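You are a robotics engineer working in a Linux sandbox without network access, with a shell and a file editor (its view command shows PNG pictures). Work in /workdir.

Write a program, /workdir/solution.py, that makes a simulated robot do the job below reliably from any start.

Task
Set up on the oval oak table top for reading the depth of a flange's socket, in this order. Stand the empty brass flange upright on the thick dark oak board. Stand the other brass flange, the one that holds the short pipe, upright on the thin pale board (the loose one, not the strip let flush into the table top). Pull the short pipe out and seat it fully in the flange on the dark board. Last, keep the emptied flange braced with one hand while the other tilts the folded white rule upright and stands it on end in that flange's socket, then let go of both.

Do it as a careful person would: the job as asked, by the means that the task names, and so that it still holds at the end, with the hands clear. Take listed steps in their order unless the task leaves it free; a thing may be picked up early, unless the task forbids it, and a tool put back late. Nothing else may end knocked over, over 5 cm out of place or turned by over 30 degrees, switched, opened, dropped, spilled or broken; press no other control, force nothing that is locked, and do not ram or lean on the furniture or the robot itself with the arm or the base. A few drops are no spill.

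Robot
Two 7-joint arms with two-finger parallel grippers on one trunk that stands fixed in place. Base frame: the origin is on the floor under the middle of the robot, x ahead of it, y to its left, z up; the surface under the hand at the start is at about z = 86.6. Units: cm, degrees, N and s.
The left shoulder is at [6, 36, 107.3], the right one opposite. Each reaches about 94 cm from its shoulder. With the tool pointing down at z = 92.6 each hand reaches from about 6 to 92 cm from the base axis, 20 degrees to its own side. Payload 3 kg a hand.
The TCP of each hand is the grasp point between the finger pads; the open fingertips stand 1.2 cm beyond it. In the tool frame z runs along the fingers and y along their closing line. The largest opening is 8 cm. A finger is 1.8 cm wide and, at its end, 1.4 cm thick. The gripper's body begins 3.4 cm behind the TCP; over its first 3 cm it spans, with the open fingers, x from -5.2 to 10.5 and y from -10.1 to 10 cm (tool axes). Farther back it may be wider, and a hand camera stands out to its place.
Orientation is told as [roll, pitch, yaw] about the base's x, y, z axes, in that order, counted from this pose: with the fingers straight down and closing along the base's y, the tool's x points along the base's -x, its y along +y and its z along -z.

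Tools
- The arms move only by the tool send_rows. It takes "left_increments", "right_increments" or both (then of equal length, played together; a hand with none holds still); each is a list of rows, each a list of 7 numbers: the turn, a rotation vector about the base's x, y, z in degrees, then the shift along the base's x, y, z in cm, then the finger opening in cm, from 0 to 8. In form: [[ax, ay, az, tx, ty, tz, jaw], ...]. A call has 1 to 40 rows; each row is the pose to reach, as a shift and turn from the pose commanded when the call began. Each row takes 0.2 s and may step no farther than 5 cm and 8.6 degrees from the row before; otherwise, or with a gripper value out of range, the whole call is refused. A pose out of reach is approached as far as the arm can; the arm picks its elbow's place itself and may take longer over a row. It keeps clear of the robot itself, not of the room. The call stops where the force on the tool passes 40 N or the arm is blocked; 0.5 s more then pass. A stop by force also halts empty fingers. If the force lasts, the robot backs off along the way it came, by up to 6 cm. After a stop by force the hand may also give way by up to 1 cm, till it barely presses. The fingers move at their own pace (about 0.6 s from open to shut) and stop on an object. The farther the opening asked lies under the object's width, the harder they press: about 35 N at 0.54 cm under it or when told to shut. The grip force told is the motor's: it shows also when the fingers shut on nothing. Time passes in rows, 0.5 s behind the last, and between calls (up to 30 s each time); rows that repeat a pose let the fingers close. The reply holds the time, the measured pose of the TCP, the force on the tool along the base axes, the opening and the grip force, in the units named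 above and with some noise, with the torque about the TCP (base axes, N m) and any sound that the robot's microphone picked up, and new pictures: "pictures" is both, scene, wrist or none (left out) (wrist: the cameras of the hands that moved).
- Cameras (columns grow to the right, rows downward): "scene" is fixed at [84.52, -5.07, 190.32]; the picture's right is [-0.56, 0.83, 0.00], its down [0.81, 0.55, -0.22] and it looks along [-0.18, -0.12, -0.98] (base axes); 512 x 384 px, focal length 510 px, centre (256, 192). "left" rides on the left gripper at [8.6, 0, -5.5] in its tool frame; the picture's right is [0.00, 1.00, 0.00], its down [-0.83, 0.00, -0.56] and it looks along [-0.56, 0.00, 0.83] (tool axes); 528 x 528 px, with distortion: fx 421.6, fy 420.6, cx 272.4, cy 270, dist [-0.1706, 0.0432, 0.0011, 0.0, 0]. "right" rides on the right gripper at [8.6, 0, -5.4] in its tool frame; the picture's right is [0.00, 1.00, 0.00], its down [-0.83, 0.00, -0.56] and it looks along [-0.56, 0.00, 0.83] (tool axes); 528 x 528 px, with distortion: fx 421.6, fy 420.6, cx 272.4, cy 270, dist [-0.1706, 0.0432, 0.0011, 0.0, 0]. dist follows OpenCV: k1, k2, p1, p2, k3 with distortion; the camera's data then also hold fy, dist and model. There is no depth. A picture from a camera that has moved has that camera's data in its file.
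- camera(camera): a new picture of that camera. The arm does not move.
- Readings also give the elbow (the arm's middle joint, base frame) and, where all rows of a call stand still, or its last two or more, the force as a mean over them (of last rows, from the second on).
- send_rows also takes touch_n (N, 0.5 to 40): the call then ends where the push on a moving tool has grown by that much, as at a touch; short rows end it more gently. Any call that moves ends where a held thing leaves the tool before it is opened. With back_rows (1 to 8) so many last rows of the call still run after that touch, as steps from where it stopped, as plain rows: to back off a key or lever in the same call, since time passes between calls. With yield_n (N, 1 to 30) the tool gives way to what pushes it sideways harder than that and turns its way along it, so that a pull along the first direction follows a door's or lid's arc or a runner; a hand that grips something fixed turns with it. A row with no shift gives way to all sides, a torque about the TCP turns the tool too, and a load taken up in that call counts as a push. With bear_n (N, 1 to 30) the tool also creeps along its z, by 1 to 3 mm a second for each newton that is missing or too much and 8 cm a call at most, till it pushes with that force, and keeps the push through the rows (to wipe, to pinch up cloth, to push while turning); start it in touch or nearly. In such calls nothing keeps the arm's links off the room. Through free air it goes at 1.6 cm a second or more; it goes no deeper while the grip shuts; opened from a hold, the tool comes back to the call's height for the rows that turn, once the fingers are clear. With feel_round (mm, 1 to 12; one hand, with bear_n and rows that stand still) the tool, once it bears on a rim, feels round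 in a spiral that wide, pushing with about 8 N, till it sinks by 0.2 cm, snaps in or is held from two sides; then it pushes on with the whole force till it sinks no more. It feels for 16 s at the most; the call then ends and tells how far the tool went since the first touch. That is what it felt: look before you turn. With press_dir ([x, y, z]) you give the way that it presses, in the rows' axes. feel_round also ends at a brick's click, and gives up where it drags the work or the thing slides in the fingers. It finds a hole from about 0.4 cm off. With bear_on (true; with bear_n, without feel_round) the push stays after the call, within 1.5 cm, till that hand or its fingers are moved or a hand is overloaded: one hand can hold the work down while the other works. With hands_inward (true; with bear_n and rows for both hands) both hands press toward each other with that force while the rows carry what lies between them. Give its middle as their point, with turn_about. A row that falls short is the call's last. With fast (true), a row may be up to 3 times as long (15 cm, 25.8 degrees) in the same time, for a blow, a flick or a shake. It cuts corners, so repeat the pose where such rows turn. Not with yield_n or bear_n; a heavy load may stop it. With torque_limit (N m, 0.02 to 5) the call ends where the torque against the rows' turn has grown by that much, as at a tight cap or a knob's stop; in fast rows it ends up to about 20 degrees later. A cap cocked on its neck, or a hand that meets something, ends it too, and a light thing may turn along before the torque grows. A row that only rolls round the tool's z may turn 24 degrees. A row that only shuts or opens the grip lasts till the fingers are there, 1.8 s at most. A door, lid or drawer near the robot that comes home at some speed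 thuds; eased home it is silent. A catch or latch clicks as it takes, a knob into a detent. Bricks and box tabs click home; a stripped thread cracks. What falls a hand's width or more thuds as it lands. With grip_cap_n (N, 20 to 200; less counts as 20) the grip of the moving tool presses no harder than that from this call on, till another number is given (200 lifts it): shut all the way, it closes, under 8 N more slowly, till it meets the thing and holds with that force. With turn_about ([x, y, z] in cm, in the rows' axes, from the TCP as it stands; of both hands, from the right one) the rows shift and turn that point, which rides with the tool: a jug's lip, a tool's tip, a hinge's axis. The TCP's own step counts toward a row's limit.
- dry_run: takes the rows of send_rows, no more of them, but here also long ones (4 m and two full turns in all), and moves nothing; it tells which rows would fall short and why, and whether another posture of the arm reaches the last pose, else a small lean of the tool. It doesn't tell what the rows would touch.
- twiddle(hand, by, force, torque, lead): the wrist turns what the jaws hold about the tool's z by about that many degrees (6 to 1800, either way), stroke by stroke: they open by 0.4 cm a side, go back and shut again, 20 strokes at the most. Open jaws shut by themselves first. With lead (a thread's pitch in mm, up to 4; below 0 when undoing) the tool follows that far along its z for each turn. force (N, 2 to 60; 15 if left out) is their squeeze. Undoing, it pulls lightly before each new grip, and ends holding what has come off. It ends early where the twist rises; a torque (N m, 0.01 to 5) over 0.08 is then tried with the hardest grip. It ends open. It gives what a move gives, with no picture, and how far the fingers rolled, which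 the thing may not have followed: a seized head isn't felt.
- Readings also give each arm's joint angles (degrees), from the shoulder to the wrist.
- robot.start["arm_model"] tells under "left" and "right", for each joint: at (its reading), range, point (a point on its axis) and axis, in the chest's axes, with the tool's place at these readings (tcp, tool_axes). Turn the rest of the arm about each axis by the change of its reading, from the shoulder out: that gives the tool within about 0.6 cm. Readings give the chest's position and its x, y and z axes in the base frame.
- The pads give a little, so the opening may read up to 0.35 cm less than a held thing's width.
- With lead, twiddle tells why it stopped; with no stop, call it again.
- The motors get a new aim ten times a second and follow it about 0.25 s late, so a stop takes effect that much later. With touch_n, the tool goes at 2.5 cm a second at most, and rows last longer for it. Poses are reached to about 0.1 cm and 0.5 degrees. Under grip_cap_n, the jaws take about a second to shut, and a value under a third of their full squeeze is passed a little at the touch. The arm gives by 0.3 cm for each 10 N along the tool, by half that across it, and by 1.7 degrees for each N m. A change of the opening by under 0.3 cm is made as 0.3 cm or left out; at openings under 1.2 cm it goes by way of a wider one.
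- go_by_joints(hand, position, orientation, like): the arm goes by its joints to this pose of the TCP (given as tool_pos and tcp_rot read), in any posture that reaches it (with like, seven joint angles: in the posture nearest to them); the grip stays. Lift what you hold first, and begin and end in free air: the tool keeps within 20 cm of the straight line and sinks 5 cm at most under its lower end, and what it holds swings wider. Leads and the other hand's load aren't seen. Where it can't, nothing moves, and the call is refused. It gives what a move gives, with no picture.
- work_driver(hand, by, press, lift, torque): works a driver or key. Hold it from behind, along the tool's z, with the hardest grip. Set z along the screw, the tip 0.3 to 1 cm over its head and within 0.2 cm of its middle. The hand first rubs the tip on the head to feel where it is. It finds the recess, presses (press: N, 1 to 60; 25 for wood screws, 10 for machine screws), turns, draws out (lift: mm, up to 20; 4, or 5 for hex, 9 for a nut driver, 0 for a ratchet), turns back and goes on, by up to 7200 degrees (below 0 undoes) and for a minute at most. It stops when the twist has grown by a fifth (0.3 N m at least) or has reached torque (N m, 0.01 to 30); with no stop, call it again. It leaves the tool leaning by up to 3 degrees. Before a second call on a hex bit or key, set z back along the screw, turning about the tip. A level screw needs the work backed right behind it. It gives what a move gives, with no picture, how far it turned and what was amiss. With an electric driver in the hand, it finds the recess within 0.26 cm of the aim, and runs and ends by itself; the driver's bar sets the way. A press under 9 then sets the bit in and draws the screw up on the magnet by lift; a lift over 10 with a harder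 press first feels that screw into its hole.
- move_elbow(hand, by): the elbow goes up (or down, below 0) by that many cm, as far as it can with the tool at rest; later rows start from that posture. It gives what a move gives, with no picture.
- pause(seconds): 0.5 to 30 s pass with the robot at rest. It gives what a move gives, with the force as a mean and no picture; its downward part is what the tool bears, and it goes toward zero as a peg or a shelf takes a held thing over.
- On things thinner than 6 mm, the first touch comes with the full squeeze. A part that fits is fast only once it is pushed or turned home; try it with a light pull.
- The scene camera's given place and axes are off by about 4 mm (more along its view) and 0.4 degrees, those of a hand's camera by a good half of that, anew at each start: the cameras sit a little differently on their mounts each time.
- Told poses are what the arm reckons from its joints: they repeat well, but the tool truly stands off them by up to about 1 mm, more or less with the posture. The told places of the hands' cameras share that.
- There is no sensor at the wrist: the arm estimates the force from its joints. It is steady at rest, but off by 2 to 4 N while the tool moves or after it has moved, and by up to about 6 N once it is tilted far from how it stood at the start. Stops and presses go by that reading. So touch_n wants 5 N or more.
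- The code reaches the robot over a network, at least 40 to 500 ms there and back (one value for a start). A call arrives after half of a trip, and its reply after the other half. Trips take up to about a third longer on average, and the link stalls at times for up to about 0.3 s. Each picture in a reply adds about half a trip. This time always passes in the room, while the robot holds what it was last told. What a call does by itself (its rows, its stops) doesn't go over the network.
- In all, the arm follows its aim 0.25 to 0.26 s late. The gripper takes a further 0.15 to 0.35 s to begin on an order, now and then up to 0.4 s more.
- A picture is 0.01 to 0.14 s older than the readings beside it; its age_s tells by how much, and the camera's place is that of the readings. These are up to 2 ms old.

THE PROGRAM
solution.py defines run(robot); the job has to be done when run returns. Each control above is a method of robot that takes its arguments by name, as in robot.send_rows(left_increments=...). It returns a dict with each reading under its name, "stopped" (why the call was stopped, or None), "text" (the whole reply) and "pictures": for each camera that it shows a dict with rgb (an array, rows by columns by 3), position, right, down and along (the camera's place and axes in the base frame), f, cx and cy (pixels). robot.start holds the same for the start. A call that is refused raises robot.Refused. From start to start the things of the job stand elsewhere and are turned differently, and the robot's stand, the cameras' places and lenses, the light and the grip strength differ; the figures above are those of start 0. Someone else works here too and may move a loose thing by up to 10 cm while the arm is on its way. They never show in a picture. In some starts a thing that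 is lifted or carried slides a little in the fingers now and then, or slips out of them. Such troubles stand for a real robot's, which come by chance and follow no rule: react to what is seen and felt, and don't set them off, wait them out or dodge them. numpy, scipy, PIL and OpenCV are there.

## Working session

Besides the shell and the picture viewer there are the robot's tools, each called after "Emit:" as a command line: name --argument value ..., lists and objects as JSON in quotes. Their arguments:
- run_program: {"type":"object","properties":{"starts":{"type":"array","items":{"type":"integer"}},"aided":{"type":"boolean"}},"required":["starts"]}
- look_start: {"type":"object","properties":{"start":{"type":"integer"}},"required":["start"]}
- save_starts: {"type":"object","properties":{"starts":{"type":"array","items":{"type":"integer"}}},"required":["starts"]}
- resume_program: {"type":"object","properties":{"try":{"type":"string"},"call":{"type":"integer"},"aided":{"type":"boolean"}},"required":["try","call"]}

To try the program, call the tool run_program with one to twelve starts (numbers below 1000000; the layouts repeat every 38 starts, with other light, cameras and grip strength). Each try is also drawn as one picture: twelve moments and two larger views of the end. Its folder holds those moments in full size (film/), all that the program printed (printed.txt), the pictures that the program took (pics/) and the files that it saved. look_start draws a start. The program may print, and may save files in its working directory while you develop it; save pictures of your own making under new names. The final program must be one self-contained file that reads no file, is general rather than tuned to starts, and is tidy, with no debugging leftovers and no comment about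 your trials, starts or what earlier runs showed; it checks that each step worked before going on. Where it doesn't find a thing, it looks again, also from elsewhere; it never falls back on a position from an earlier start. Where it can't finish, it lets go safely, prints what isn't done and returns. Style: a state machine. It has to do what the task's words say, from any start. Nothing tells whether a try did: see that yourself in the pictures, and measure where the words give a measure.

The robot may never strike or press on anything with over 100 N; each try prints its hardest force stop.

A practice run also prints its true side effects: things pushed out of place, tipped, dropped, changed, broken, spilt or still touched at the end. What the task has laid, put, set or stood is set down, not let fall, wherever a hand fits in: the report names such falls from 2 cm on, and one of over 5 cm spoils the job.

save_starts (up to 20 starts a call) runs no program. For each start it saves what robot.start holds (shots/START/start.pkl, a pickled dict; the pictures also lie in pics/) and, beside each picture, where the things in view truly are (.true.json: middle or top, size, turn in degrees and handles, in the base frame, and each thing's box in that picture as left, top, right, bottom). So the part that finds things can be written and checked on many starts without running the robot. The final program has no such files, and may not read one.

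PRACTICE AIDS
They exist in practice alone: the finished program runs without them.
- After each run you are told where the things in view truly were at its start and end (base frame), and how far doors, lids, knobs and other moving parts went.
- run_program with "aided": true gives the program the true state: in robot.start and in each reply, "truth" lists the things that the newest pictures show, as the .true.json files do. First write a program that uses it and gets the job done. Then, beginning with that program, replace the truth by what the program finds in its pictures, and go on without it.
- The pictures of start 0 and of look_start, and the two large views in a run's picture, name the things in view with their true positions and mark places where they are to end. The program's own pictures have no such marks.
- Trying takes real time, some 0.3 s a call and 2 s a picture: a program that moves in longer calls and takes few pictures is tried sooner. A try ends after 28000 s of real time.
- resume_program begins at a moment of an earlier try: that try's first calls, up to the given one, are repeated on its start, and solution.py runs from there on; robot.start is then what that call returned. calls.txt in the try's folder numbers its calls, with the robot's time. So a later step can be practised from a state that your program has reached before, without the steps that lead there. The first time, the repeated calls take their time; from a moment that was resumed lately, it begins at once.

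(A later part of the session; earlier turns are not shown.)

```bash
cd /workdir && cat dev/p3_plan.py
```

```text
# ---------------------------------------------------------------- planning

BACK_OFF = 11.0       # the hand comes and goes along its fingers, over this distance
PERCH_Z = 116.0       # height from which the arm changes its posture
HEADROOM = 2.6        # a carried thing passes this far over others, in case it slides
TIGHTEST = 0.45       # least gap between the robot and a thing that it does not grasp
ARM_GAP = 1.5         # least gap between the two arms
BLOCK = 8000          # points that are checked at a time
UPSIDE_DOWN = pose(turn(Y, 180.0))


class Trouble(Exception):
    """A step did not go as planned."""


class Room:
    """What a moving arm has to keep clear of: the table, the things and the other arm."""

    def __init__(self, things, other_arm):
        self.things = list(things)
        self.other_arm = other_arm

    def without(self, *names):
        return Room([thing for thing in self.things if thing[0] not in names], self.other_arm)

    def plus(self, name, T):
        return Room(self.things + [(name, T)], self.other_arm)

    def gap(self, centres, radii=0.0, arm_gap=ARM_GAP):
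        """Smallest gap of each set of balls; gaps over a few centimetres are not exact."""
        points = centres.reshape(-1, 3)
        radii = np.broadcast_to(radii, centres.shape[:-1]).ravel()
        gaps = [self.gaps(points[i:i + BLOCK], radii[i:i + BLOCK], arm_gap)
                for i in range(0, len(points) + 1, BLOCK)]
        return np.concatenate(gaps).reshape(centres.shape[:-1]).min(-1)

    def gaps(self, points, radii, arm_gap):
        under = points[:, 2] - radii
        gaps = under - TABLE_Z
        for name, T in self.things:
            near = under < apply(T, SKIN[name])[:, 2].max() + 4
            gaps[near] = np.minimum(gaps[near], distance_to(name, T, points[near]) - radii[near])
        others, sizes = self.other_arm
        reach = radii[:, None] + 9
        near = ((points > others.min(0) - reach) & (points < others.max(0) + reach)).all(-1)
        squares = dot(points[near], points[near])[:, None] + dot(others, others) - 2 * points[near] @ others.T
        apart = (np.sqrt(np.maximum(squares, 0)) - sizes).min(1) - radii[near]
        gaps[near] = np.minimum(gaps[near], apart - arm_gap + TIGHTEST)
        return gaps


def crowding(gap):
    """Cost of passing something with this gap."""
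    return np.where(gap < TIGHTEST, np.inf, 1.2 * np.clip(2.5 - gap, 0, None) ** 2)


@dataclass
class Grips:
    """Ways to hold one thing: the tool's pose in the thing's frame, with a cost for each."""
    tool: np.ndarray
    cost: np.ndarray
    width: float
    jaw: float

    @classmethod
    def of(cls, table, cost, width, jaw):
        """From rows of heading, tilt, camera up, height, and set-back from the thing's axis."""
        heading, tilt, camera_up, height, back = table.T
        p = height[:, None] * Z - back[:, None] * (turn(Z, heading) @ X)
        return cls(pose(tool_axes(heading, tilt, camera_up), p), cost, width, jaw)


HEADINGS = np.arange(-180, 180, 15)


def flange_grips(with_pipe):
    """By the hub; a pipe in it leaves room only for a hand that comes from the side."""
    top = FLANGE_HEIGHT / 2
    if with_pipe:
        table = grid(HEADINGS, (58, 64, 70), (1,), (top - 1.3, top - 1.9), (0.55,))
        cost = np.abs(table[:, 1] - 64) / 10 + (table[:, 3] - top + 1.9)
    else:
        shapes = [(0, 2.5, 0), (15, 2.4, 0.05), (30, 2.2, 0.15), (42, 1.9, 0.3), (54, 1.9, 0.45),
                  (66, 1.9, 0.55)]
        table = np.array([(heading, tilt, up, top - depth, back) for heading in HEADINGS
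                          for tilt, depth, back in shapes for up in (0, 1)])
        cost = table[:, 1] / 30 + 0.7 * table[:, 2]
    return Grips.of(table, cost, 2 * HUB_RADIUS, 8.0)


def brace_grips():
    """By the hub with a nearly level hand, which leaves the space over the socket free."""
    table = grid(HEADINGS, (76, 81, 86), (1,), (FLANGE_HEIGHT / 2 - 1.3,), (0.65,))
    return Grips.of(table, np.abs(table[:, 1] - 82) / 8, 2 * HUB_RADIUS, 8.0)


def pipe_grips():
    """By the upper end, or by the side nearer to the middle."""
    shapes = [(0, 2.6, 0), (15, 2.5, 0.05), (28, 2.3, 0.15), (40, 2.0, 0.25), (52, 2.0, 0.4),
              (64, 3.6, 0.5), (76, 3.8, 0.3), (90, 3.8, 0.2)]
    table = np.array([(heading, tilt, up, PIPE_LENGTH / 2 - depth, back) for heading in HEADINGS
                      for tilt, depth, back in shapes for up in (0, 1)])
    return Grips.of(table, table[:, 1] / 25 + 1.5 * table[:, 2], 2 * PIPE_RADIUS, 7.5)


def rule_grips(flat):
    """Across the rule, a little above its middle; across its width only if it lies flat."""
    headings, backs = ((90, 270), (0.7, 0.95)) if flat else ((0, 180), (0.3, 0.7))
    table = grid(headings, (66, 76, 88), (0, 1), (1.0, 3.0, 5.0, 7.0), backs)
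    cost = (table[:, 1] - 66) / 25 + 0.5 * table[:, 2] + 0.06 * table[:, 3] ** 2 + table[:, 4]
    width = 2 * HALF[RULE][0 if flat else 1]
    return Grips.of(table, cost, width, width + 2.4)


@dataclass
class Reach:
    """One way to take hold of a thing."""
    thing: np.ndarray     # its pose, with z toward the end that is to be on top
    grip: np.ndarray
    posture: np.ndarray   # at the grip
    perch: np.ndarray     # the posture to come down from
    cost: float


def way_out(tool):
    """Key poses from a grip back along the fingers and up to the perch."""
    back = tool @ pose(p=-BACK_OFF * Z)
    rise = np.maximum(PERCH_Z - place(back)[..., 2], 1.0)
    return [tool, back, shifted(back, rise[..., None] * Z)]


def find_reaches(arm, room, name, T, grips):
    """All ways in which the arm gets to a grip on a thing, the cheapest first."""
    tools = T @ grips.tool
    hand = arm.hand_balls(grips.jaw)
    centres, radii = apply(tools, hand[:, :3]), hand[:, 3]
    others = room.without(name)
    own = (distance_to(name, T, centres) - radii)[:, FINGERS.stop:].min(-1)
    tips = others.gap(centres[:, FINGERS], radii[FINGERS])
    aside = (np.degrees(np.arctan2(tools[:, 1, 2], tools[:, 0, 2]))
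             - arm.heading_to(place(T)) + 180) % 360 - 180
    backward = (np.abs(aside) > 125) & (tools[:, 2, 2] > -0.8)
    usable = np.flatnonzero((own > 0.15) & (tips > 0.15) & ~backward)
    if not len(usable):
        return []
    q, index = arm.solve(tools[usable])
    index = usable[index]
    if not len(q):
        return []
    path, _ = legs(way_out(tools[index]))
    postures, strain = arm.track(q, path)
    centres, radii = arm.balls(np.concatenate([q[:, None], postures], 1), grips.jaw)
    body = slice(FINGERS.stop, None)
    cost = grips.cost[index] + strain + crowding(others.gap(centres[..., body, :], radii[body]).min(-1))
    cost[others.gap(centres[..., FINGERS, :], radii[FINGERS]).min(-1) < 0.15] = np.inf
    return [Reach(T, grips.tool[index[i]], q[i], postures[i, -1], cost[i])
            for i in np.argsort(cost) if np.isfinite(cost[i])]


def find_routes(room, name, T, goal, rise, lift, yaws, inland):
    """Ways for a thing alone from T to a standing place: lift, three legs across, and down.

    It is turned upright on the middle leg. `lift` frees it from where it is, and `rise` is the
    height over the goal from which it goes down. Returns key poses and a cost for each route.
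    """
    lying = tilt_of(T) > 45
    heights = (0.0, 2.5, 5.0, 8.0, 12.0)
    steps = (-16, -8, 0, 8, 16) if lying else (-10, 0, 10)
    yaw, dx, dy, extra = grid(yaws if lying else (0,), steps, steps, heights).T
    start = place(T) + lift
    hover = goal + rise * Z
    bow = np.stack([dx, dy, 0 * dx], -1)

    def keys_of(yaw, bow, extra):
        low = (start[2] if lying else max(start[2], hover[2])) + extra
        high = np.maximum(low, hover[2] + (extra / 2 if lying else 0))
        points = [start + 0 * bow, (2 * start + hover) / 3 + bow, (start + 2 * hover) / 3 + bow,
                  hover + 0 * bow]
        keys = [T + 0 * pose(p=bow), shifted(T, lift + 0 * bow)]
        for k, point in enumerate(points):
            point[:, 2] = low if k < 2 else high
            keys.append(pose(turn(Z, yaw * k / 3) @ (axes(T) if k < 2 else upright(T)), point))
        return keys + [pose(axes(keys[-1]), goal)]

    keys = keys_of(yaw, bow, extra)
    path, _ = legs(keys[2:-1], 4.0, 20.0)
    gap = room.gap(apply(path, SKIN[name]), arm_gap=0.0).min(-1)
    travel = sum(length(place(b) - place(a)) for a, b in zip(keys, keys[1:]))
    astray = length((place(keys[3]) + place(keys[4]))[:, :2] / 2 - inland[:2])
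    cost = 0.05 * travel + 0.2 * extra + (0.05 * astray if lying else 0) + 1.5 * np.clip(2.4 - gap, 0, None) ** 2
    cost[gap < 1.2] = np.inf
    best = [i for value in np.unique(yaw)
            for i in np.argsort(np.where(yaw == value, cost, np.inf))[:3] if yaw[i] == value]
    best = np.array([i for i in best if np.isfinite(cost[i])], int)
    yaw = yaw[best]
    if not lying:
        best, yaw = np.repeat(best, len(yaws)), np.tile(yaws, len(best))
    return np.stack(keys_of(yaw, bow[best], extra[best]), 1), cost[best] + np.abs(yaw) / 150


@dataclass
class Carry:
    """A reach together with the route on which the thing is then carried."""
    reach: Reach
    keys: np.ndarray      # the thing's key poses, from where it is to where it is to stand
    cost: float


def find_carry(arm, room, reaches, routes, jaw):
    """The cheapest pair of a reach and a route that the arm can follow and withdraw from."""
    keys, route_cost = routes
    if not len(reaches) or not len(keys):
        return None
    grips = np.array([reach.grip for reach in reaches])
    r, k = grid(range(len(reaches)), range(len(keys))).astype(int).T
    last = keys[k, -1] @ grips[r]
    aside = (np.degrees(np.arctan2(last[:, 1, 2], last[:, 0, 2]))
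             - arm.heading_to(place(last)) + 180) % 360 - 180
    hand = arm.hand_balls(jaw)[FINGERS.stop:]
    prior = (np.array([reach.cost for reach in reaches])[r] + route_cost[k]
             + (aside / 90) ** 2 * (1 + last[:, 2, 2]) + arm.stretch(keys[k, -2] @ grips[r]))
    prior[room.gap(apply(last, hand[:, :3]), hand[:, 3]) < TIGHTEST] = np.inf
    order = [i for i in np.argsort(prior)[:9000] if np.isfinite(prior[i])]
    best = None
    for first in range(0, len(order), 300):
        chunk = np.array(order[first:first + 300])
        if best and best.cost < prior[chunk[0]] + 1.0 + first / 600:
            break
        things, held = keys[k[chunk]], grips[r[chunk]]
        carried, _ = legs(list(things.swapaxes(0, 1)))
        leaving, _ = legs(way_out(things[:, -1] @ held)[:2])
        path = np.concatenate([carried @ held[:, None], leaving], 1)
        postures, strain = arm.track(np.array([reaches[i].posture for i in r[chunk]]), path)
        cost = prior[chunk] + strain
        good = np.flatnonzero(np.isfinite(cost))
        if not len(good):
            continue
        centres, radii = arm.balls(postures[good], jaw)
        cost = cost[good] + crowding(room.gap(centres[..., FINGERS.stop:, :], radii[FINGERS.stop:]).min(-1))
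        i = np.argmin(cost)
        if np.isfinite(cost[i]) and (best is None or cost[i] < best.cost):
            best = Carry(reaches[r[chunk[good[i]]]], things[good[i]], cost[i])
    return best


def find_way(arm, room, start, goal, jaw):
    """Postures that lead through free air to a goal, if need be with the arm drawn up or aside."""
    swing, raising, bend = grid((0, -12, -30, 12), (0, -8, -18, -32), (0, 12, -12, 28)).T
    detours = np.zeros((len(swing), 7))
    detours[:, 0], detours[:, 1], detours[:, 3] = swing, raising, bend
    ways = np.stack([start + 0 * detours, start + detours, goal + detours, goal + 0 * detours], 1)
    q = np.concatenate([np.linspace(ways[:, k], ways[:, k + 1], count, axis=1)
                        for k, count in enumerate((7, 26, 7))], 1)
    gaps = room.gap(*arm.balls(q, jaw))
    wanted = min(3.0, gaps[0, 0] - 0.2, gaps[0, -1] - 0.2)
    clear = (gaps.min(1) >= wanted) & np.isfinite(arm.strain(ways[:, 1:3])).all(1)
    clear[0] = gaps[0].min() >= wanted
    if not clear.any():
        raise Trouble(f"no clear way for the {arm.side} arm")
    return ways[np.argmin(np.where(clear, length(detours), np.inf)), 1:]


def find_seat(room, name, base, base_pose):
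    """Where a thing is to stand: in the middle of its base, or beside that to clear its neighbours."""
    middle = seat(name, base, base_pose)
    if base in FLANGES:
        return place(middle)
    offsets = grid(np.linspace(-2.4, 2.4, 13), np.linspace(-1.0, 1.0, 5), (0,))
    places = apply(middle, offsets)
    gap = room.without(base).gap(places[:, None] + SKIN[name])
    return places[np.argmin(length(offsets * [1, 2, 0]) + 12 * np.clip(1.0 - gap, 0, None))]
```

```bash
cd /workdir && cat dev/p4_vision.py
```

```text
# ---------------------------------------------------------------- outlines of the things

STRETCH = (np.arange(4) + 0.5) / 4      # where a short stretch of an edge is sampled


def straight_edge(start, end, a, b, pieces, rounding=0.0, crease=True):
    """Samples of an edge between faces with the normals a and b.

    A crease also shows where both faces are in view; other edges only as a silhouette.
    """
    u = (np.arange(pieces)[:, None] + STRETCH)[..., None] / pieces
    return start + u * (end - start), a, b, rounding, crease, np.inf


def round_edge(radius, z, outward, upward, pieces, rounding, crease=False, narrow=np.inf):
    """Samples of a rim; a narrow end face next to it blurs it in coarse pictures."""
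    radial = turn(Z, (np.arange(pieces)[:, None] + STRETCH) * 360 / pieces) @ X
    points = (radius - outward * rounding) * radial + (z - upward * rounding) * Z
    return points, outward * radial, upward * Z, rounding, crease, narrow


def flanks(radius, foot, top, pieces):
    """The sides of a cylinder, as four edges along its axis that are rounded by its radius."""
    return [straight_edge(foot * Z, top * Z, a, np.cross(Z, a), pieces, radius, False) for a in (X, Y, -X, -Y)]


def box_edges(half, piece, fewest):
    edges = []
    for along, a, b in ((X, Y, Z), (Y, Z, X), (Z, X, Y)):
        reach = along * half * 0.94
        for i, j in grid((-1, 1), (-1, 1)):
            middle = (i * a + j * b) * half
            pieces = max(fewest, round(2 * length(reach) / piece))
            edges.append(straight_edge(middle - reach, middle + reach, i * a, j * b, pieces))
    return edges


class Outline:
    """All edges of a thing in its own frame, as stretches by samples."""

    def __init__(self, edges):
        def gather(field, *shape):
            return np.concatenate([np.broadcast_to(edge[field], edge[0].shape[:2] + shape) for edge in edges])

        self.points, self.a, self.b = (gather(field, 3) for field in (0, 1, 2))
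        self.rounding, self.crease, self.narrow = (gather(field) for field in (3, 4, 5))
        self.tangent = np.cross(self.a, self.b)

    def seen_from(self, eye, T, step):
        """Points on the edges, directions across them, and whether they show at this step size."""
        ray = (eye - place(T)) @ axes(T) - self.points
        end_on = np.abs(dot(unit(ray), self.tangent)) > 0.88
        ray -= dot(ray, self.tangent)[..., None] * self.tangent
        sine = np.minimum(self.rounding / (length(ray) + 1e-6), 0.9)[..., None]
        ray = unit(ray)
        across = np.cross(self.tangent, ray)
        a, b, middle = dot(ray, self.a), dot(ray, self.b), unit(self.a + self.b)
        grazing = sine * ray + np.sqrt(1 - sine ** 2) * np.sign(dot(across, middle))[..., None] * across
        silhouette = a * b < 0
        points = self.points + self.rounding[..., None] * np.where(silhouette[..., None], grazing, middle)
        shown = (silhouette | (self.crease & (a > 0) & (b > 0))) & ((b < 0) | (self.narrow > 12 * step))
        return apply(T, points), across @ axes(T).T, shown & ~end_on


FLANGE_OUTLINE = Outline(
    [round_edge(PLATE_RADIUS, -FLANGE_HEIGHT / 2, 1, -1, 14, 0.12),
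     round_edge(PLATE_RADIUS - 0.03, PLATE_HEIGHT - FLANGE_HEIGHT / 2, 1, 1, 14, 0.45),
     round_edge(HUB_RADIUS, FLANGE_HEIGHT / 2, 1, 1, 10, 0.3, narrow=HUB_RADIUS - BORE_RADIUS),
     round_edge(BORE_RADIUS, FLANGE_HEIGHT / 2, -1, 1, 10, 0.12, crease=True)]
    + flanks(HUB_RADIUS - 0.02, -1.2, FLANGE_HEIGHT / 2 - 0.4, 2))
PIPE_OUTLINE = Outline(
    [round_edge(PIPE_RADIUS, end * PIPE_LENGTH / 2, 1, end, 8, 0.03, narrow=0.2) for end in (-1, 1)]
    + [round_edge(PIPE_BORE, end * PIPE_LENGTH / 2, -1, end, 8, 0.03, crease=True) for end in (-1, 1)]
    + flanks(PIPE_RADIUS, -PIPE_LENGTH / 2, PIPE_LENGTH / 2, 5))
OUTLINES = {SPARE: FLANGE_OUTLINE, HOLDER: FLANGE_OUTLINE, PIPE: PIPE_OUTLINE,
            RULE: Outline(box_edges(HALF[RULE], 3.2, 2)),
            DARK: Outline(box_edges(HALF[DARK], 3.5, 1)),
            PALE: Outline(box_edges(HALF[PALE], 3.0, 1))}


def distance_along(name, T, eye, rays, shrink):
    """How far rays from the eye go before they enter a thing; infinite if they miss it."""
    origin, rays = (eye - place(T)) @ axes(T), rays @ axes(T) + 1e-9

    def slabs(low, high):
        a, b = (low + shrink - origin) / rays, (high - shrink - origin) / rays
        return np.minimum(a, b), np.maximum(a, b)

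    if name not in STACKS:
        enter, leave = slabs(-HALF[name], HALF[name])
        spans = [(enter.max(-1), leave.min(-1))]
    else:
        spans, square = [], dot(rays[..., :2], rays[..., :2])
        closest = -(rays[..., :2] @ origin[:2]) / square
        for radius, foot, top in STACKS[name]:
            chord = closest ** 2 - (origin[:2] @ origin[:2] - (radius - shrink) ** 2) / square
            chord = np.sqrt(np.maximum(chord, 0))
            enter, leave = slabs(foot, top)
            spans.append((np.maximum(enter[..., 2], closest - chord), np.minimum(leave[..., 2], closest + chord)))
    return np.min([np.where((0 < enter) & (enter < leave), enter, np.inf) for enter, leave in spans], 0)


# ---------------------------------------------------------------- one picture

# From the logarithms of red, green and blue to lightness, warmth and greenness.
CHANNELS = np.array([[1 / 3, 1 / 3, 1 / 3], [1.2, 0, -1.2], [-1, 2, -1]], np.float32)
COARSE = 4            # pixels to a cell of the map of what is covered


class View:
    """A picture, with its camera and with the balls of the arms that may hide things in it."""

    def __init__(self, camera, picture, balls):
        self.camera, self.balls = camera, balls
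        self.told = pose(np.transpose([picture[key] for key in ("right", "down", "along")]), picture["position"])
        self.pose = self.told
        self.focal = np.array([picture["f"], picture.get("fy", picture["f"])])
        self.centre = np.array([picture["cx"], picture["cy"]])
        self.distortion = np.array(picture.get("dist", np.zeros(5)), float)
        self.colours = np.log(picture["rgb"].astype(np.float32) + 25) @ CHANNELS.T
        self.size = np.array(self.colours.shape[1::-1])
        self.blurs = {}

    @property
    def eye(self):
        return place(self.pose)

    def project(self, points):
        """Pixels of points, and whether they lie in the picture."""
        x, y, z = np.moveaxis((points - self.eye) @ axes(self.pose), -1, 0)
        x, y = x / np.maximum(z, 1), y / np.maximum(z, 1)
        k1, k2, p1, p2, k3 = self.distortion
        r2 = x * x + y * y
        scale = 1 + r2 * (k1 + r2 * (k2 + r2 * k3)) + 2 * (p1 * y + p2 * x)
        pixels = np.stack([x * scale + p2 * r2, y * scale + p1 * r2], -1) * self.focal + self.centre - 0.5
        inside = (z > 1) & ((pixels > 1) & (pixels < self.size - 2)).all(-1)
        return np.where(inside[..., None], pixels, 0), inside

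    def pixel_size(self, points):
        return length(points - self.eye) / self.focal[0]

    def sample(self, pixels, blur):
        level = round(2 * math.log2(max(blur, 0.6)))
        if level not in self.blurs:
            self.blurs[level] = cv2.GaussianBlur(self.colours, (0, 0), 2 ** (level / 2))
        rows = pixels.reshape(len(pixels), -1, 2).astype(np.float32)
        return cv2.remap(self.blurs[level], rows, None, cv2.INTER_LINEAR).reshape(*pixels.shape[:-1], 3)

    def free_range(self, rays, things, shrink):
        """How far rays go before they meet an arm or one of the things."""
        centres, radii = self.balls[0] - self.eye, self.balls[1] + 0.5
        along = rays @ centres.T
        hit = (along > 1) & (dot(centres, centres) - along ** 2 < radii ** 2) & (length(centres) > radii + 1)
        ranges = [np.where(hit, along - radii, np.inf).min(-1)]
        return np.min(ranges + [distance_along(name, T, self.eye, rays, shrink) for name, T in things], 0)

    def cover(self, things):
        """A coarse map of how far the view is free."""
        cells = np.stack(np.meshgrid(*[np.arange(COARSE / 2, size, COARSE) for size in self.size]), -1)
        flat = cv2.undistortPoints(((cells - self.centre) / self.focal).reshape(-1, 1, 2), np.eye(3), self.distortion)
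        rays = unit(np.c_[flat[:, 0], np.ones(len(flat))]) @ axes(self.pose).T
        return self.free_range(rays, things, -0.2).reshape(cells.shape[:2])

    def edge_profiles(self, name, T, things, step, reach):
        """Strength of the picture's edges across each visible stretch of a thing's outline.

        Returns each stretch's middle and direction across, its offsets in cm, and the strengths.
        """
        points, across, shown = OUTLINES[name].seen_from(self.eye, T, max(step, 0.7 * self.pixel_size(place(T))))
        rays = points - self.eye
        shown &= self.free_range(unit(rays), things, 0.22) > length(rays) - 0.4
        steps = np.maximum(step, 0.7 * self.pixel_size(points.mean(1)))
        offsets = steps[:, None] * np.arange(-reach - 1, reach + 2)
        pixels, inside = self.project(points[:, :, None] + offsets[:, None, :, None] * across[:, :, None])
        shown &= inside.all(-1)
        keep = shown.sum(1) >= 3
        if not keep.any():
            return None
        share = shown[keep] / shown[keep].sum(1, keepdims=True)
        blur = 0.8 * np.median(steps[keep] / self.pixel_size(points[keep].mean(1)))
        colours = np.einsum("gs,gsoc->goc", share, self.sample(pixels[keep], blur))
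        middles, across = (np.einsum("gs,gsc->gc", share, v[keep]) for v in (points, across))
        return middles, unit(across), offsets[keep, 1:-1], length(colours[:, 2:] - colours[:, :-2])

    def pipe_mouth(self, T, things):
        """How many spots in the pipe's near opening are in view, and how many of them are dark."""
        end = np.sign((self.eye - place(T)) @ T[:3, 2])
        points = apply(T, ring(0.6 * PIPE_BORE, end * PIPE_LENGTH / 2, 6))
        pixels, shown = self.project(points)
        rays = points - self.eye
        shown &= self.free_range(unit(rays), things, 0.22) > length(rays) - 0.8
        shown &= -end * unit(rays) @ T[:3, 2] > 0.35
        lightness, warmth, _ = self.sample(pixels[None], 0.7)[0].T
        return np.array([shown.sum(), (shown & (lightness < 4.8) & (warmth < 0.6)).sum()])
```

```bash
cd /workdir && cat dev/p4b_eyes.py
```

```text
# ---------------------------------------------------------------- fitting poses to pictures

CAMERAS = ("scene", "left", "right")
SLOTS = {name: slice(6 * i, 6 * i + 6) for i, name in enumerate([*HALF, *CAMERAS])}

# Standard deviations of poses: three shifts, then three turns.
MOUNTING = {"scene": (0.4, 0.4, 0.6, 0.4, 0.4, 0.4), "left": (0.3,) * 6, "right": (0.3,) * 6}
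DRIFT = {**dict.fromkeys(HALF, (0.025, 0.025, 0.005, 0.01, 0.01, 0.1)), "scene": (0.01,) * 6,
         "left": (0.04,) * 6, "right": (0.04,) * 6}
RESTING = (0.8, 0.8, 0.04, 0.1, 0.1, 5.0)
LOOSE = (0.8, 0.8, 0.8, 5.0, 5.0, 5.0)
IN_SOCKET = {PIPE: (0.15, 0.15, 0.05, 1.2, 1.2, 1.0), RULE: (0.5, 0.5, 0.15, 4.0, 4.0, 12.0)}
IN_FINGERS = (0.35, 0.06, 0.35, 0.8, 2.5, 0.8)


@dataclass
class Belief:
    """Poses of the things and mounting errors of the cameras, with their joint covariance."""
    things: dict
    mounts: dict
    covariance: np.ndarray

    def changed(self, change, covariance):
        small = {name: pose(rotation(change[slot][3:]), change[slot][:3]) for name, slot in SLOTS.items()}
        things = {name: pose(axes(small[name]) @ axes(T), place(T) + place(small[name]))
                  for name, T in self.things.items()}
        return Belief(things, {name: T @ small[name] for name, T in self.mounts.items()}, covariance)

    def assuming(self, poses, spread, frame):
        """With things put at these poses, give or take joint shifts along and turns about a frame."""
        covariance, modes = self.covariance.copy(), np.zeros((len(self.covariance), 6))
        for name, T in poses.items():
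            slot = SLOTS[name]
            covariance[slot], covariance[:, slot] = 0, 0
            covariance[slot, slot] = np.diag(np.square(IN_SOCKET[PIPE] if modes.any() else DRIFT[name]))
            lever = np.radians(np.cross(axes(frame).T, place(T) - place(frame)).T)
            modes[slot] = np.block([[axes(frame), lever], [np.zeros((3, 3)), axes(frame)]]) * spread
        return Belief({**self.things, **poses}, self.mounts, covariance + modes @ modes.T)

    def without(self, *names):
        things = {name: T for name, T in self.things.items() if name not in names}
        return Belief(things, self.mounts, self.covariance)

    def swapping(self, one, other):
        names = {one: other, other: one}
        order = np.r_[tuple(SLOTS[names.get(name, name)] for name in SLOTS)]
        things = {names.get(name, name): T for name, T in self.things.items()}
        return Belief(things, self.mounts, self.covariance[np.ix_(order, order)])


@dataclass
class Fit:
    belief: Belief
    edges: int = 0        # stretches of the outline in view
    matched: int = 0      # those that lie on an edge in the picture

    @property
    def merit(self):
        """Evidence for the pose if above zero, against it if below."""
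        return self.matched - 0.42 * self.edges

    @property
    def sure(self):
        return self.merit > 1.5 + 0.13 * self.edges


def nearest_edges(offsets, strengths):
    """Where each profile has its edge, how wide its steps are, and how clear the edge is."""
    rows, count = np.arange(len(offsets)), offsets.shape[1]
    near = np.exp(-0.5 * np.linspace(-1.5, 1.5, count) ** 2)
    peak = np.clip(np.argmax(strengths * near, 1), 1, count - 2)
    before, at, after = (strengths[rows, peak + k] for k in (-1, 0, 1))
    step = offsets[:, 1] - offsets[:, 0]
    between = np.clip((after - before) / np.maximum(2 * (2 * at - before - after), 1e-6), -1, 1)
    clear = at ** 2 / (at ** 2 + 0.03 ** 2 + (2 * np.median(strengths, 1)) ** 2)
    return offsets[rows, peak] + between * step, step, clear


def measure_outline(name, belief, view, coarseness):
    """Offsets of the edges in a picture from a thing's outline, with their derivatives."""
    T = belief.things[name]
    view.pose = view.told @ belief.mounts[view.camera]
    profiles = view.edge_profiles(name, T, belief.things.items(), coarseness, 6)
    if profiles is None:
        return None
    points, across, offsets, strengths = profiles
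    J = np.zeros((len(points), len(belief.covariance)))
    J[:, SLOTS[name]] = np.c_[across, np.radians(np.cross(points - place(T), across))]
    J[:, SLOTS[view.camera]] = -np.c_[across @ axes(view.pose),
                                      np.radians(np.cross(points - view.eye, across)) @ axes(view.pose)]
    return J, *nearest_edges(offsets, strengths)


def fit_outlines(names, belief, views):
    """Pull the outlines of things onto the edges in the pictures, from coarse to fine."""
    information = np.linalg.inv(belief.covariance)
    change, fit = np.zeros(len(information)), Fit(belief)
    for coarseness in (0.2, 0.13, 0.08, 0.05, 0.035):
        parts = [measure_outline(name, fit.belief, view, coarseness) for name in names for view in views]
        if not any(parts):
            continue
        J, miss, step, clear = (np.concatenate(part) for part in zip(*filter(None, parts)))
        target = miss + J @ change
        for width in (4, 2.5, 1.5, 1.5):
            weight = clear / (1 + (miss / (width * step)) ** 2) ** 2 / (step ** 2 + 0.05 ** 2)
            covariance = np.linalg.inv(information + J.T * weight @ J)
            change = covariance @ (J.T * weight @ target)
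            miss = target - J @ change
        matched = (np.abs(miss) < 1.2 * step + 0.03) & (clear > 0.3)
        fit = Fit(belief.changed(change, covariance), len(miss), int(matched.sum()))
    for view in views if PIPE in names else ():
        spots, dark = view.pipe_mouth(fit.belief.things[PIPE], fit.belief.things.items())
        fit = Fit(fit.belief, fit.edges + spots, fit.matched + dark)
    return fit


# ---------------------------------------------------------------- searching for a thing

# Lightness, warmth and greenness of each thing against the table top: from, to.
BRASS = (-1.3, 0.12, 0.07), (0.3, 1.6, 0.6)
TINTS = {SPARE: BRASS, HOLDER: BRASS, PIPE: BRASS,
         DARK: ((-0.9, 0.12, -0.04), (-0.18, 0.6, 0.1)),
         PALE: ((-0.3, -0.06, -0.02), (0.12, 0.12, 0.06)),
         RULE: ((-0.55, -0.35, -0.06), (0.25, -0.04, 0.05))}

WITHIN_REACH = grid(np.arange(44, 114, 0.8), np.arange(-62, 22, 0.8))
TABLE_PATCH = grid(np.arange(64, 100, 2.0), np.arange(-44, 10, 2.0), (TABLE_Z,))


def attitudes(name, fallen):
    """The way in which a thing usually rests, or the other ways in which a fall may leave it."""
    if name in BOARDS:
        table = [] if fallen else grid(np.arange(0, 180, 5), (0,), (0,))
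    elif name == RULE:
        table = grid(np.arange(0, 180, 3), (90,), (90 * fallen,))
        if fallen:
            table = [*table, *grid(np.arange(0, 360, 5), (68, 76, 84), (0, 90))]
    elif not fallen:
        table = [(0, 0, 0), *(grid(np.arange(0, 180, 6), (90,), (0,)) if name == PIPE else [])]
    else:
        tilts = (58, 70, 81) if name == PIPE else (8, 18, 28, 40, 115)
        table = grid(np.arange(0, 360, 12), tilts, (0,))
    return [turn(Z, heading) @ turn(Y, tilt) @ turn(Z, roll) for heading, tilt, roll in table]


def resting_poses(name, R, places, things):
    """Poses of a thing in one attitude over many places, let down onto the table or a board."""
    points = SKIN[name] @ R.T
    heights = np.full(len(places), TABLE_Z - points[:, 2].min())
    for board in BOARDS:
        if board in things and name not in BOARDS:
            T = things[board]
            near = length(places - place(T)[:2]) < length(HALF[board]) + length(HALF[name])
            local = (places[near, None] + points[:, :2] - place(T)[:2]) @ T[:2, :2]
            over = (np.abs(local) < HALF[board][:2] - 0.8).all(-1)
            tops = np.where(over, T[2, 3] + HALF[board][2] - points[:, 2], 0).max(-1)
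            heights[near] = np.maximum(heights[near], tops)
    return pose(R, np.c_[places, heights])


def settled(name, T, things):
    """The pose in which a thing rests level at about this pose."""
    faces = np.array([Z, -Z, X, -X, Y, -Y] if name not in STACKS else [Z, -Z]) @ axes(T).T
    top = faces[np.argmax(faces[:, 2])]
    goal = unit(top * [1, 1, 0]) if name == PIPE and top[2] < 0.7 else Z
    return resting_poses(name, turn_between(top, goal) @ axes(T), place(T)[None, :2], things)[0]


class Search:
    """Scores very many poses of one thing by its colour and by the edges round it."""

    def __init__(self, name, belief, views):
        self.name, self.things, self.maps = name, belief.things, []
        low, high = TINTS[name]
        for view in views:
            view.pose = view.told @ belief.mounts[view.camera]
            free = view.cover([thing for thing in self.things.items() if thing[0] not in BOARDS])
            pixels, shown = self.visible(view, free, TABLE_PATCH)
            if shown.sum() < 60:
                continue
            table = view.sample(pixels[shown][None], 1.5)[0]
            table = np.median(table[table[:, 0] >= np.median(table[:, 0])], 0)
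            blur = 0.3 / np.median(view.pixel_size(TABLE_PATCH[shown]))
            colours = cv2.GaussianBlur(view.colours, (0, 0), blur) - table
            self.maps.append((view, free, colours, ((colours > low) & (colours < high)).all(-1)))

    @staticmethod
    def visible(view, free, points):
        pixels, inside = view.project(points)
        pixels = np.rint(pixels).astype(int)
        cells = pixels // COARSE
        return pixels, inside & (free[cells[..., 1], cells[..., 0]] > length(points - view.eye))

    def share_of_tint(self, points):
        right, count = 0, 0
        for view, free, _, tinted in self.maps:
            pixels, shown = self.visible(view, free, points)
            right = right + (shown & tinted[pixels[..., 1], pixels[..., 0]]).sum(-1)
            count = count + shown.sum(-1)
        return right / (count + 0.5)

    def edge_score(self, points, across):
        total, count = 0, 0
        for view, free, colours, _ in self.maps:
            pixels, shown = self.visible(view, free, np.stack([points - 0.45 * across, points + 0.45 * across]))
            one, other = colours[pixels[..., 1], pixels[..., 0]]
            full = 0.06 if self.name == PALE else 0.2
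            total = total + (shown.all(0) * np.minimum(length(one - other) / full, 1)).sum(-1)
            count = count + shown.all(0).sum(-1)
        return total / (count + 0.4 * points.shape[-2])

    def best(self, places, fallen, count):
        """The most promising poses that differ from each other."""
        if not self.maps:
            return []
        middles = np.c_[places, np.full(len(places), TABLE_Z)][:, None] + grid((-1, 0, 1), (-1, 0, 1), (1, 3, 5))
        places = places[self.share_of_tint(middles) > 0.1]
        probes = 0.6 * SKIN[self.name][::max(1, len(SKIN[self.name]) // 7)]
        poses, scores = [np.zeros((0, 4, 4))], [np.zeros(0)]
        for R in attitudes(self.name, fallen):
            T = resting_poses(self.name, R, places, self.things)
            tint = self.share_of_tint(apply(T, probes))
            T, tint = T[tint > 0.45], tint[tint > 0.45]
            points, across, facing = OUTLINES[self.name].seen_from(100 * Z, pose(R), 0.2)
            points, across = points[facing.all(1)].mean(1), across[facing.all(1)].mean(1)
            score = np.minimum(tint, 0.8) * self.edge_score(place(T)[:, None] + points, across)
            top = np.argsort(-score)[:200]
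            poses.append(T[top])
            scores.append(score[top])
        poses, scores, chosen = np.concatenate(poses), np.concatenate(scores), []
        ends = apply(poses, HALF[self.name] * ([X, -X] if self.name in BOARDS else [Z, -Z]))
        while len(chosen) < count and scores.max(initial=0) > 0:
            i = np.argmax(scores)
            chosen.append(poses[i])
            apart = np.minimum(length(ends - ends[i]).max(1), length(ends - ends[i, ::-1]).max(1))
            scores[apart < (3.0 if self.name in BOARDS else 1.3)] = 0
        return chosen


# ---------------------------------------------------------------- keeping track of the things

class Eyes:
    """Keeps the belief up to date with new pictures, and searches for what is not where it was."""

    def __init__(self):
        spread = np.concatenate([LOOSE] * len(HALF) + [MOUNTING[camera] for camera in CAMERAS])
        self.belief = Belief({}, dict.fromkeys(CAMERAS, np.eye(4)), np.diag(spread ** 2))
        self.views = []
        self.handled = set()      # things that have been in a hand, and so may have fallen
        self.unsettled = set()    # things that have left the hand and not been seen since

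    def left_hand(self, poses):
        """Take note that things have been put down, or have fallen, at about these poses."""
        self.belief.things.update(poses)
        self.handled.update(poses)
        self.unsettled.update(poses)

    def look(self, views, held=None, tool=None):
        """Take in new pictures; `held` are the expected poses of what the tool carries."""
        self.views, held = views, held or {}
        self.belief.covariance += np.diag(np.concatenate([DRIFT[name] for name in SLOTS]) ** 2)
        self.belief.things.update(held)
        doubtful = [name for name in (SPARE, HOLDER, DARK, PIPE, PALE, RULE)
                    if name not in held and self.in_doubt(name)]
        if held:
            self.find_in_fingers(held, tool)
        for name in doubtful:
            self.find_again(name)
        things = self.belief.things
        if not self.handled and {SPARE, PIPE} <= set(things) and in_socket(PIPE, things[PIPE], things[SPARE]):
            self.belief = self.belief.swapping(SPARE, HOLDER)

    def in_doubt(self, name):
        """Refine the pose of a thing if the pictures bear it out; otherwise tell if they should."""
        if name not in self.belief.things or name in self.unsettled:
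            return True
        fit = fit_outlines([name], self.belief, self.views)
        if fit.sure:
            self.belief = fit.belief
        return not fit.sure and fit.edges >= 10

    def socket_guesses(self, name):
        for flange in set(FLANGES) & set(self.belief.things):
            floor = self.belief.things[flange] @ pose(p=(FLANGE_HEIGHT / 2 - SOCKET_DEPTH) * Z)
            if name == PIPE:
                yield floor @ pose(p=HALF[name] * Z), IN_SOCKET[name], 0
                for stuck in (1.5, 3.0, 4.5, 5.7) * (name in self.handled):
                    yield floor @ pose(p=(HALF[name] + stuck) * Z), LOOSE, 5
            elif name == RULE and name in self.handled:
                for heading, x, y in grid(range(0, 180, 30), (-12, 0, 12), (-8, 0, 8)):
                    lean = pose(turn(Z, heading) @ rotation([x, y, 0]))
                    yield floor @ lean @ pose(p=HALF[name] * Z), IN_SOCKET[name], 2

    def guesses(self, name, last):
        """Poses to try, with their spread and a handicap, in rounds from likely to unlikely."""
        areas, others = [WITHIN_REACH], self.belief.without(name)
        if last is not None:
            areas.insert(0, WITHIN_REACH[length(WITHIN_REACH - place(last)[:2]) < 14])
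            socketed = name in IN_SOCKET and any(
                in_socket(name, last, others.things[flange]) for flange in set(FLANGES) & set(others.things))
            yield [(last, IN_SOCKET[name], 0) if socketed else (settled(name, last, others.things), RESTING, 0),
                   *[(last, LOOSE, 5)] * (name in self.handled)]
        yield self.socket_guesses(name)
        search = Search(name, others, self.views)
        for area in areas:
            yield [(T, RESTING, 2) for T in search.best(area, False, 8)]
            if name in self.handled:
                yield [(T, LOOSE, 6) for T in search.best(area, True, 10)]

    def find_again(self, name):
        """Weigh other poses of a thing against the last one, and forget it if none fits."""
        last = self.belief.things.get(name)
        trusted = last is not None and name not in self.unsettled
        kept = fit_outlines([name], self.belief, self.views) if trusted else Fit(self.belief)
        rank, best = kept.merit + 2 * trusted, kept
        for guesses in self.guesses(name, last):
            for T, spread, handicap in guesses:
                pivot = foot_of(name, T) if spread is IN_SOCKET.get(name) else place(T)
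                fit = fit_outlines([name], self.belief.assuming({name: T}, spread, pose(p=pivot)), self.views)
                if fit.merit - handicap > rank:
                    rank, best = fit.merit - handicap, fit
            if best.sure:
                break
        if best.merit > 2:
            self.belief = best.belief
            self.unsettled.discard(name)
        elif kept.merit < -4:
            self.belief = self.belief.without(name)

    def find_in_fingers(self, held, tool):
        """Allow for a held thing to have slid or swung in the fingers."""
        motions = [np.eye(4)] + [pose(p=-slide * Z) for slide in (0.8, 1.6, 2.4)]
        if RULE in held:
            motions += [pose(p=slide * held[RULE][:3, 2]) for slide in (-6, -4, -2, 2, 4, 6)]
            motions += [tool @ pose(turn(Y, swing)) @ inverse(tool) for swing in (-16, -7, 7, 16)]
        beliefs = [self.belief.assuming({name: motion @ T for name, T in held.items()}, IN_FINGERS, tool)
                   for motion in motions]
        fits = [fit_outlines(list(held), belief, self.views) for belief in beliefs]
        best = fits[np.argmax([fit.merit - 2.5 * (i > 0) for i, fit in enumerate(fits)])]
        self.belief = best.belief if best.merit > 1 else beliefs[0]

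    def zero_end(self):
        """Which way along its z the rule's scale begins, told by its red numbers; 0 if unclear."""
        T, redder = self.belief.things[RULE], 0.0
        spots = grid((HALF[RULE][0] * np.sign(T[2, 0]),), (-0.35, 0, 0.35), (-2.2, -1.8, -1.4, 7.9, 8.3, 8.7))
        points = apply(T, np.stack([spots, spots * [1, 1, -1]]))
        for view in self.views:
            pixels, inside = view.project(points)
            rays = points - view.eye
            shown = (inside & (view.free_range(unit(rays), self.belief.things.items(), 0.3) > length(rays))).all(0)
            red = view.sample(pixels, 0.8) @ [0, 1 / 2.4, -0.5]
            redder += ((red[0] - red[1]) * shown).sum()
        return -np.sign(redder) * (abs(redder) > 0.05)
```

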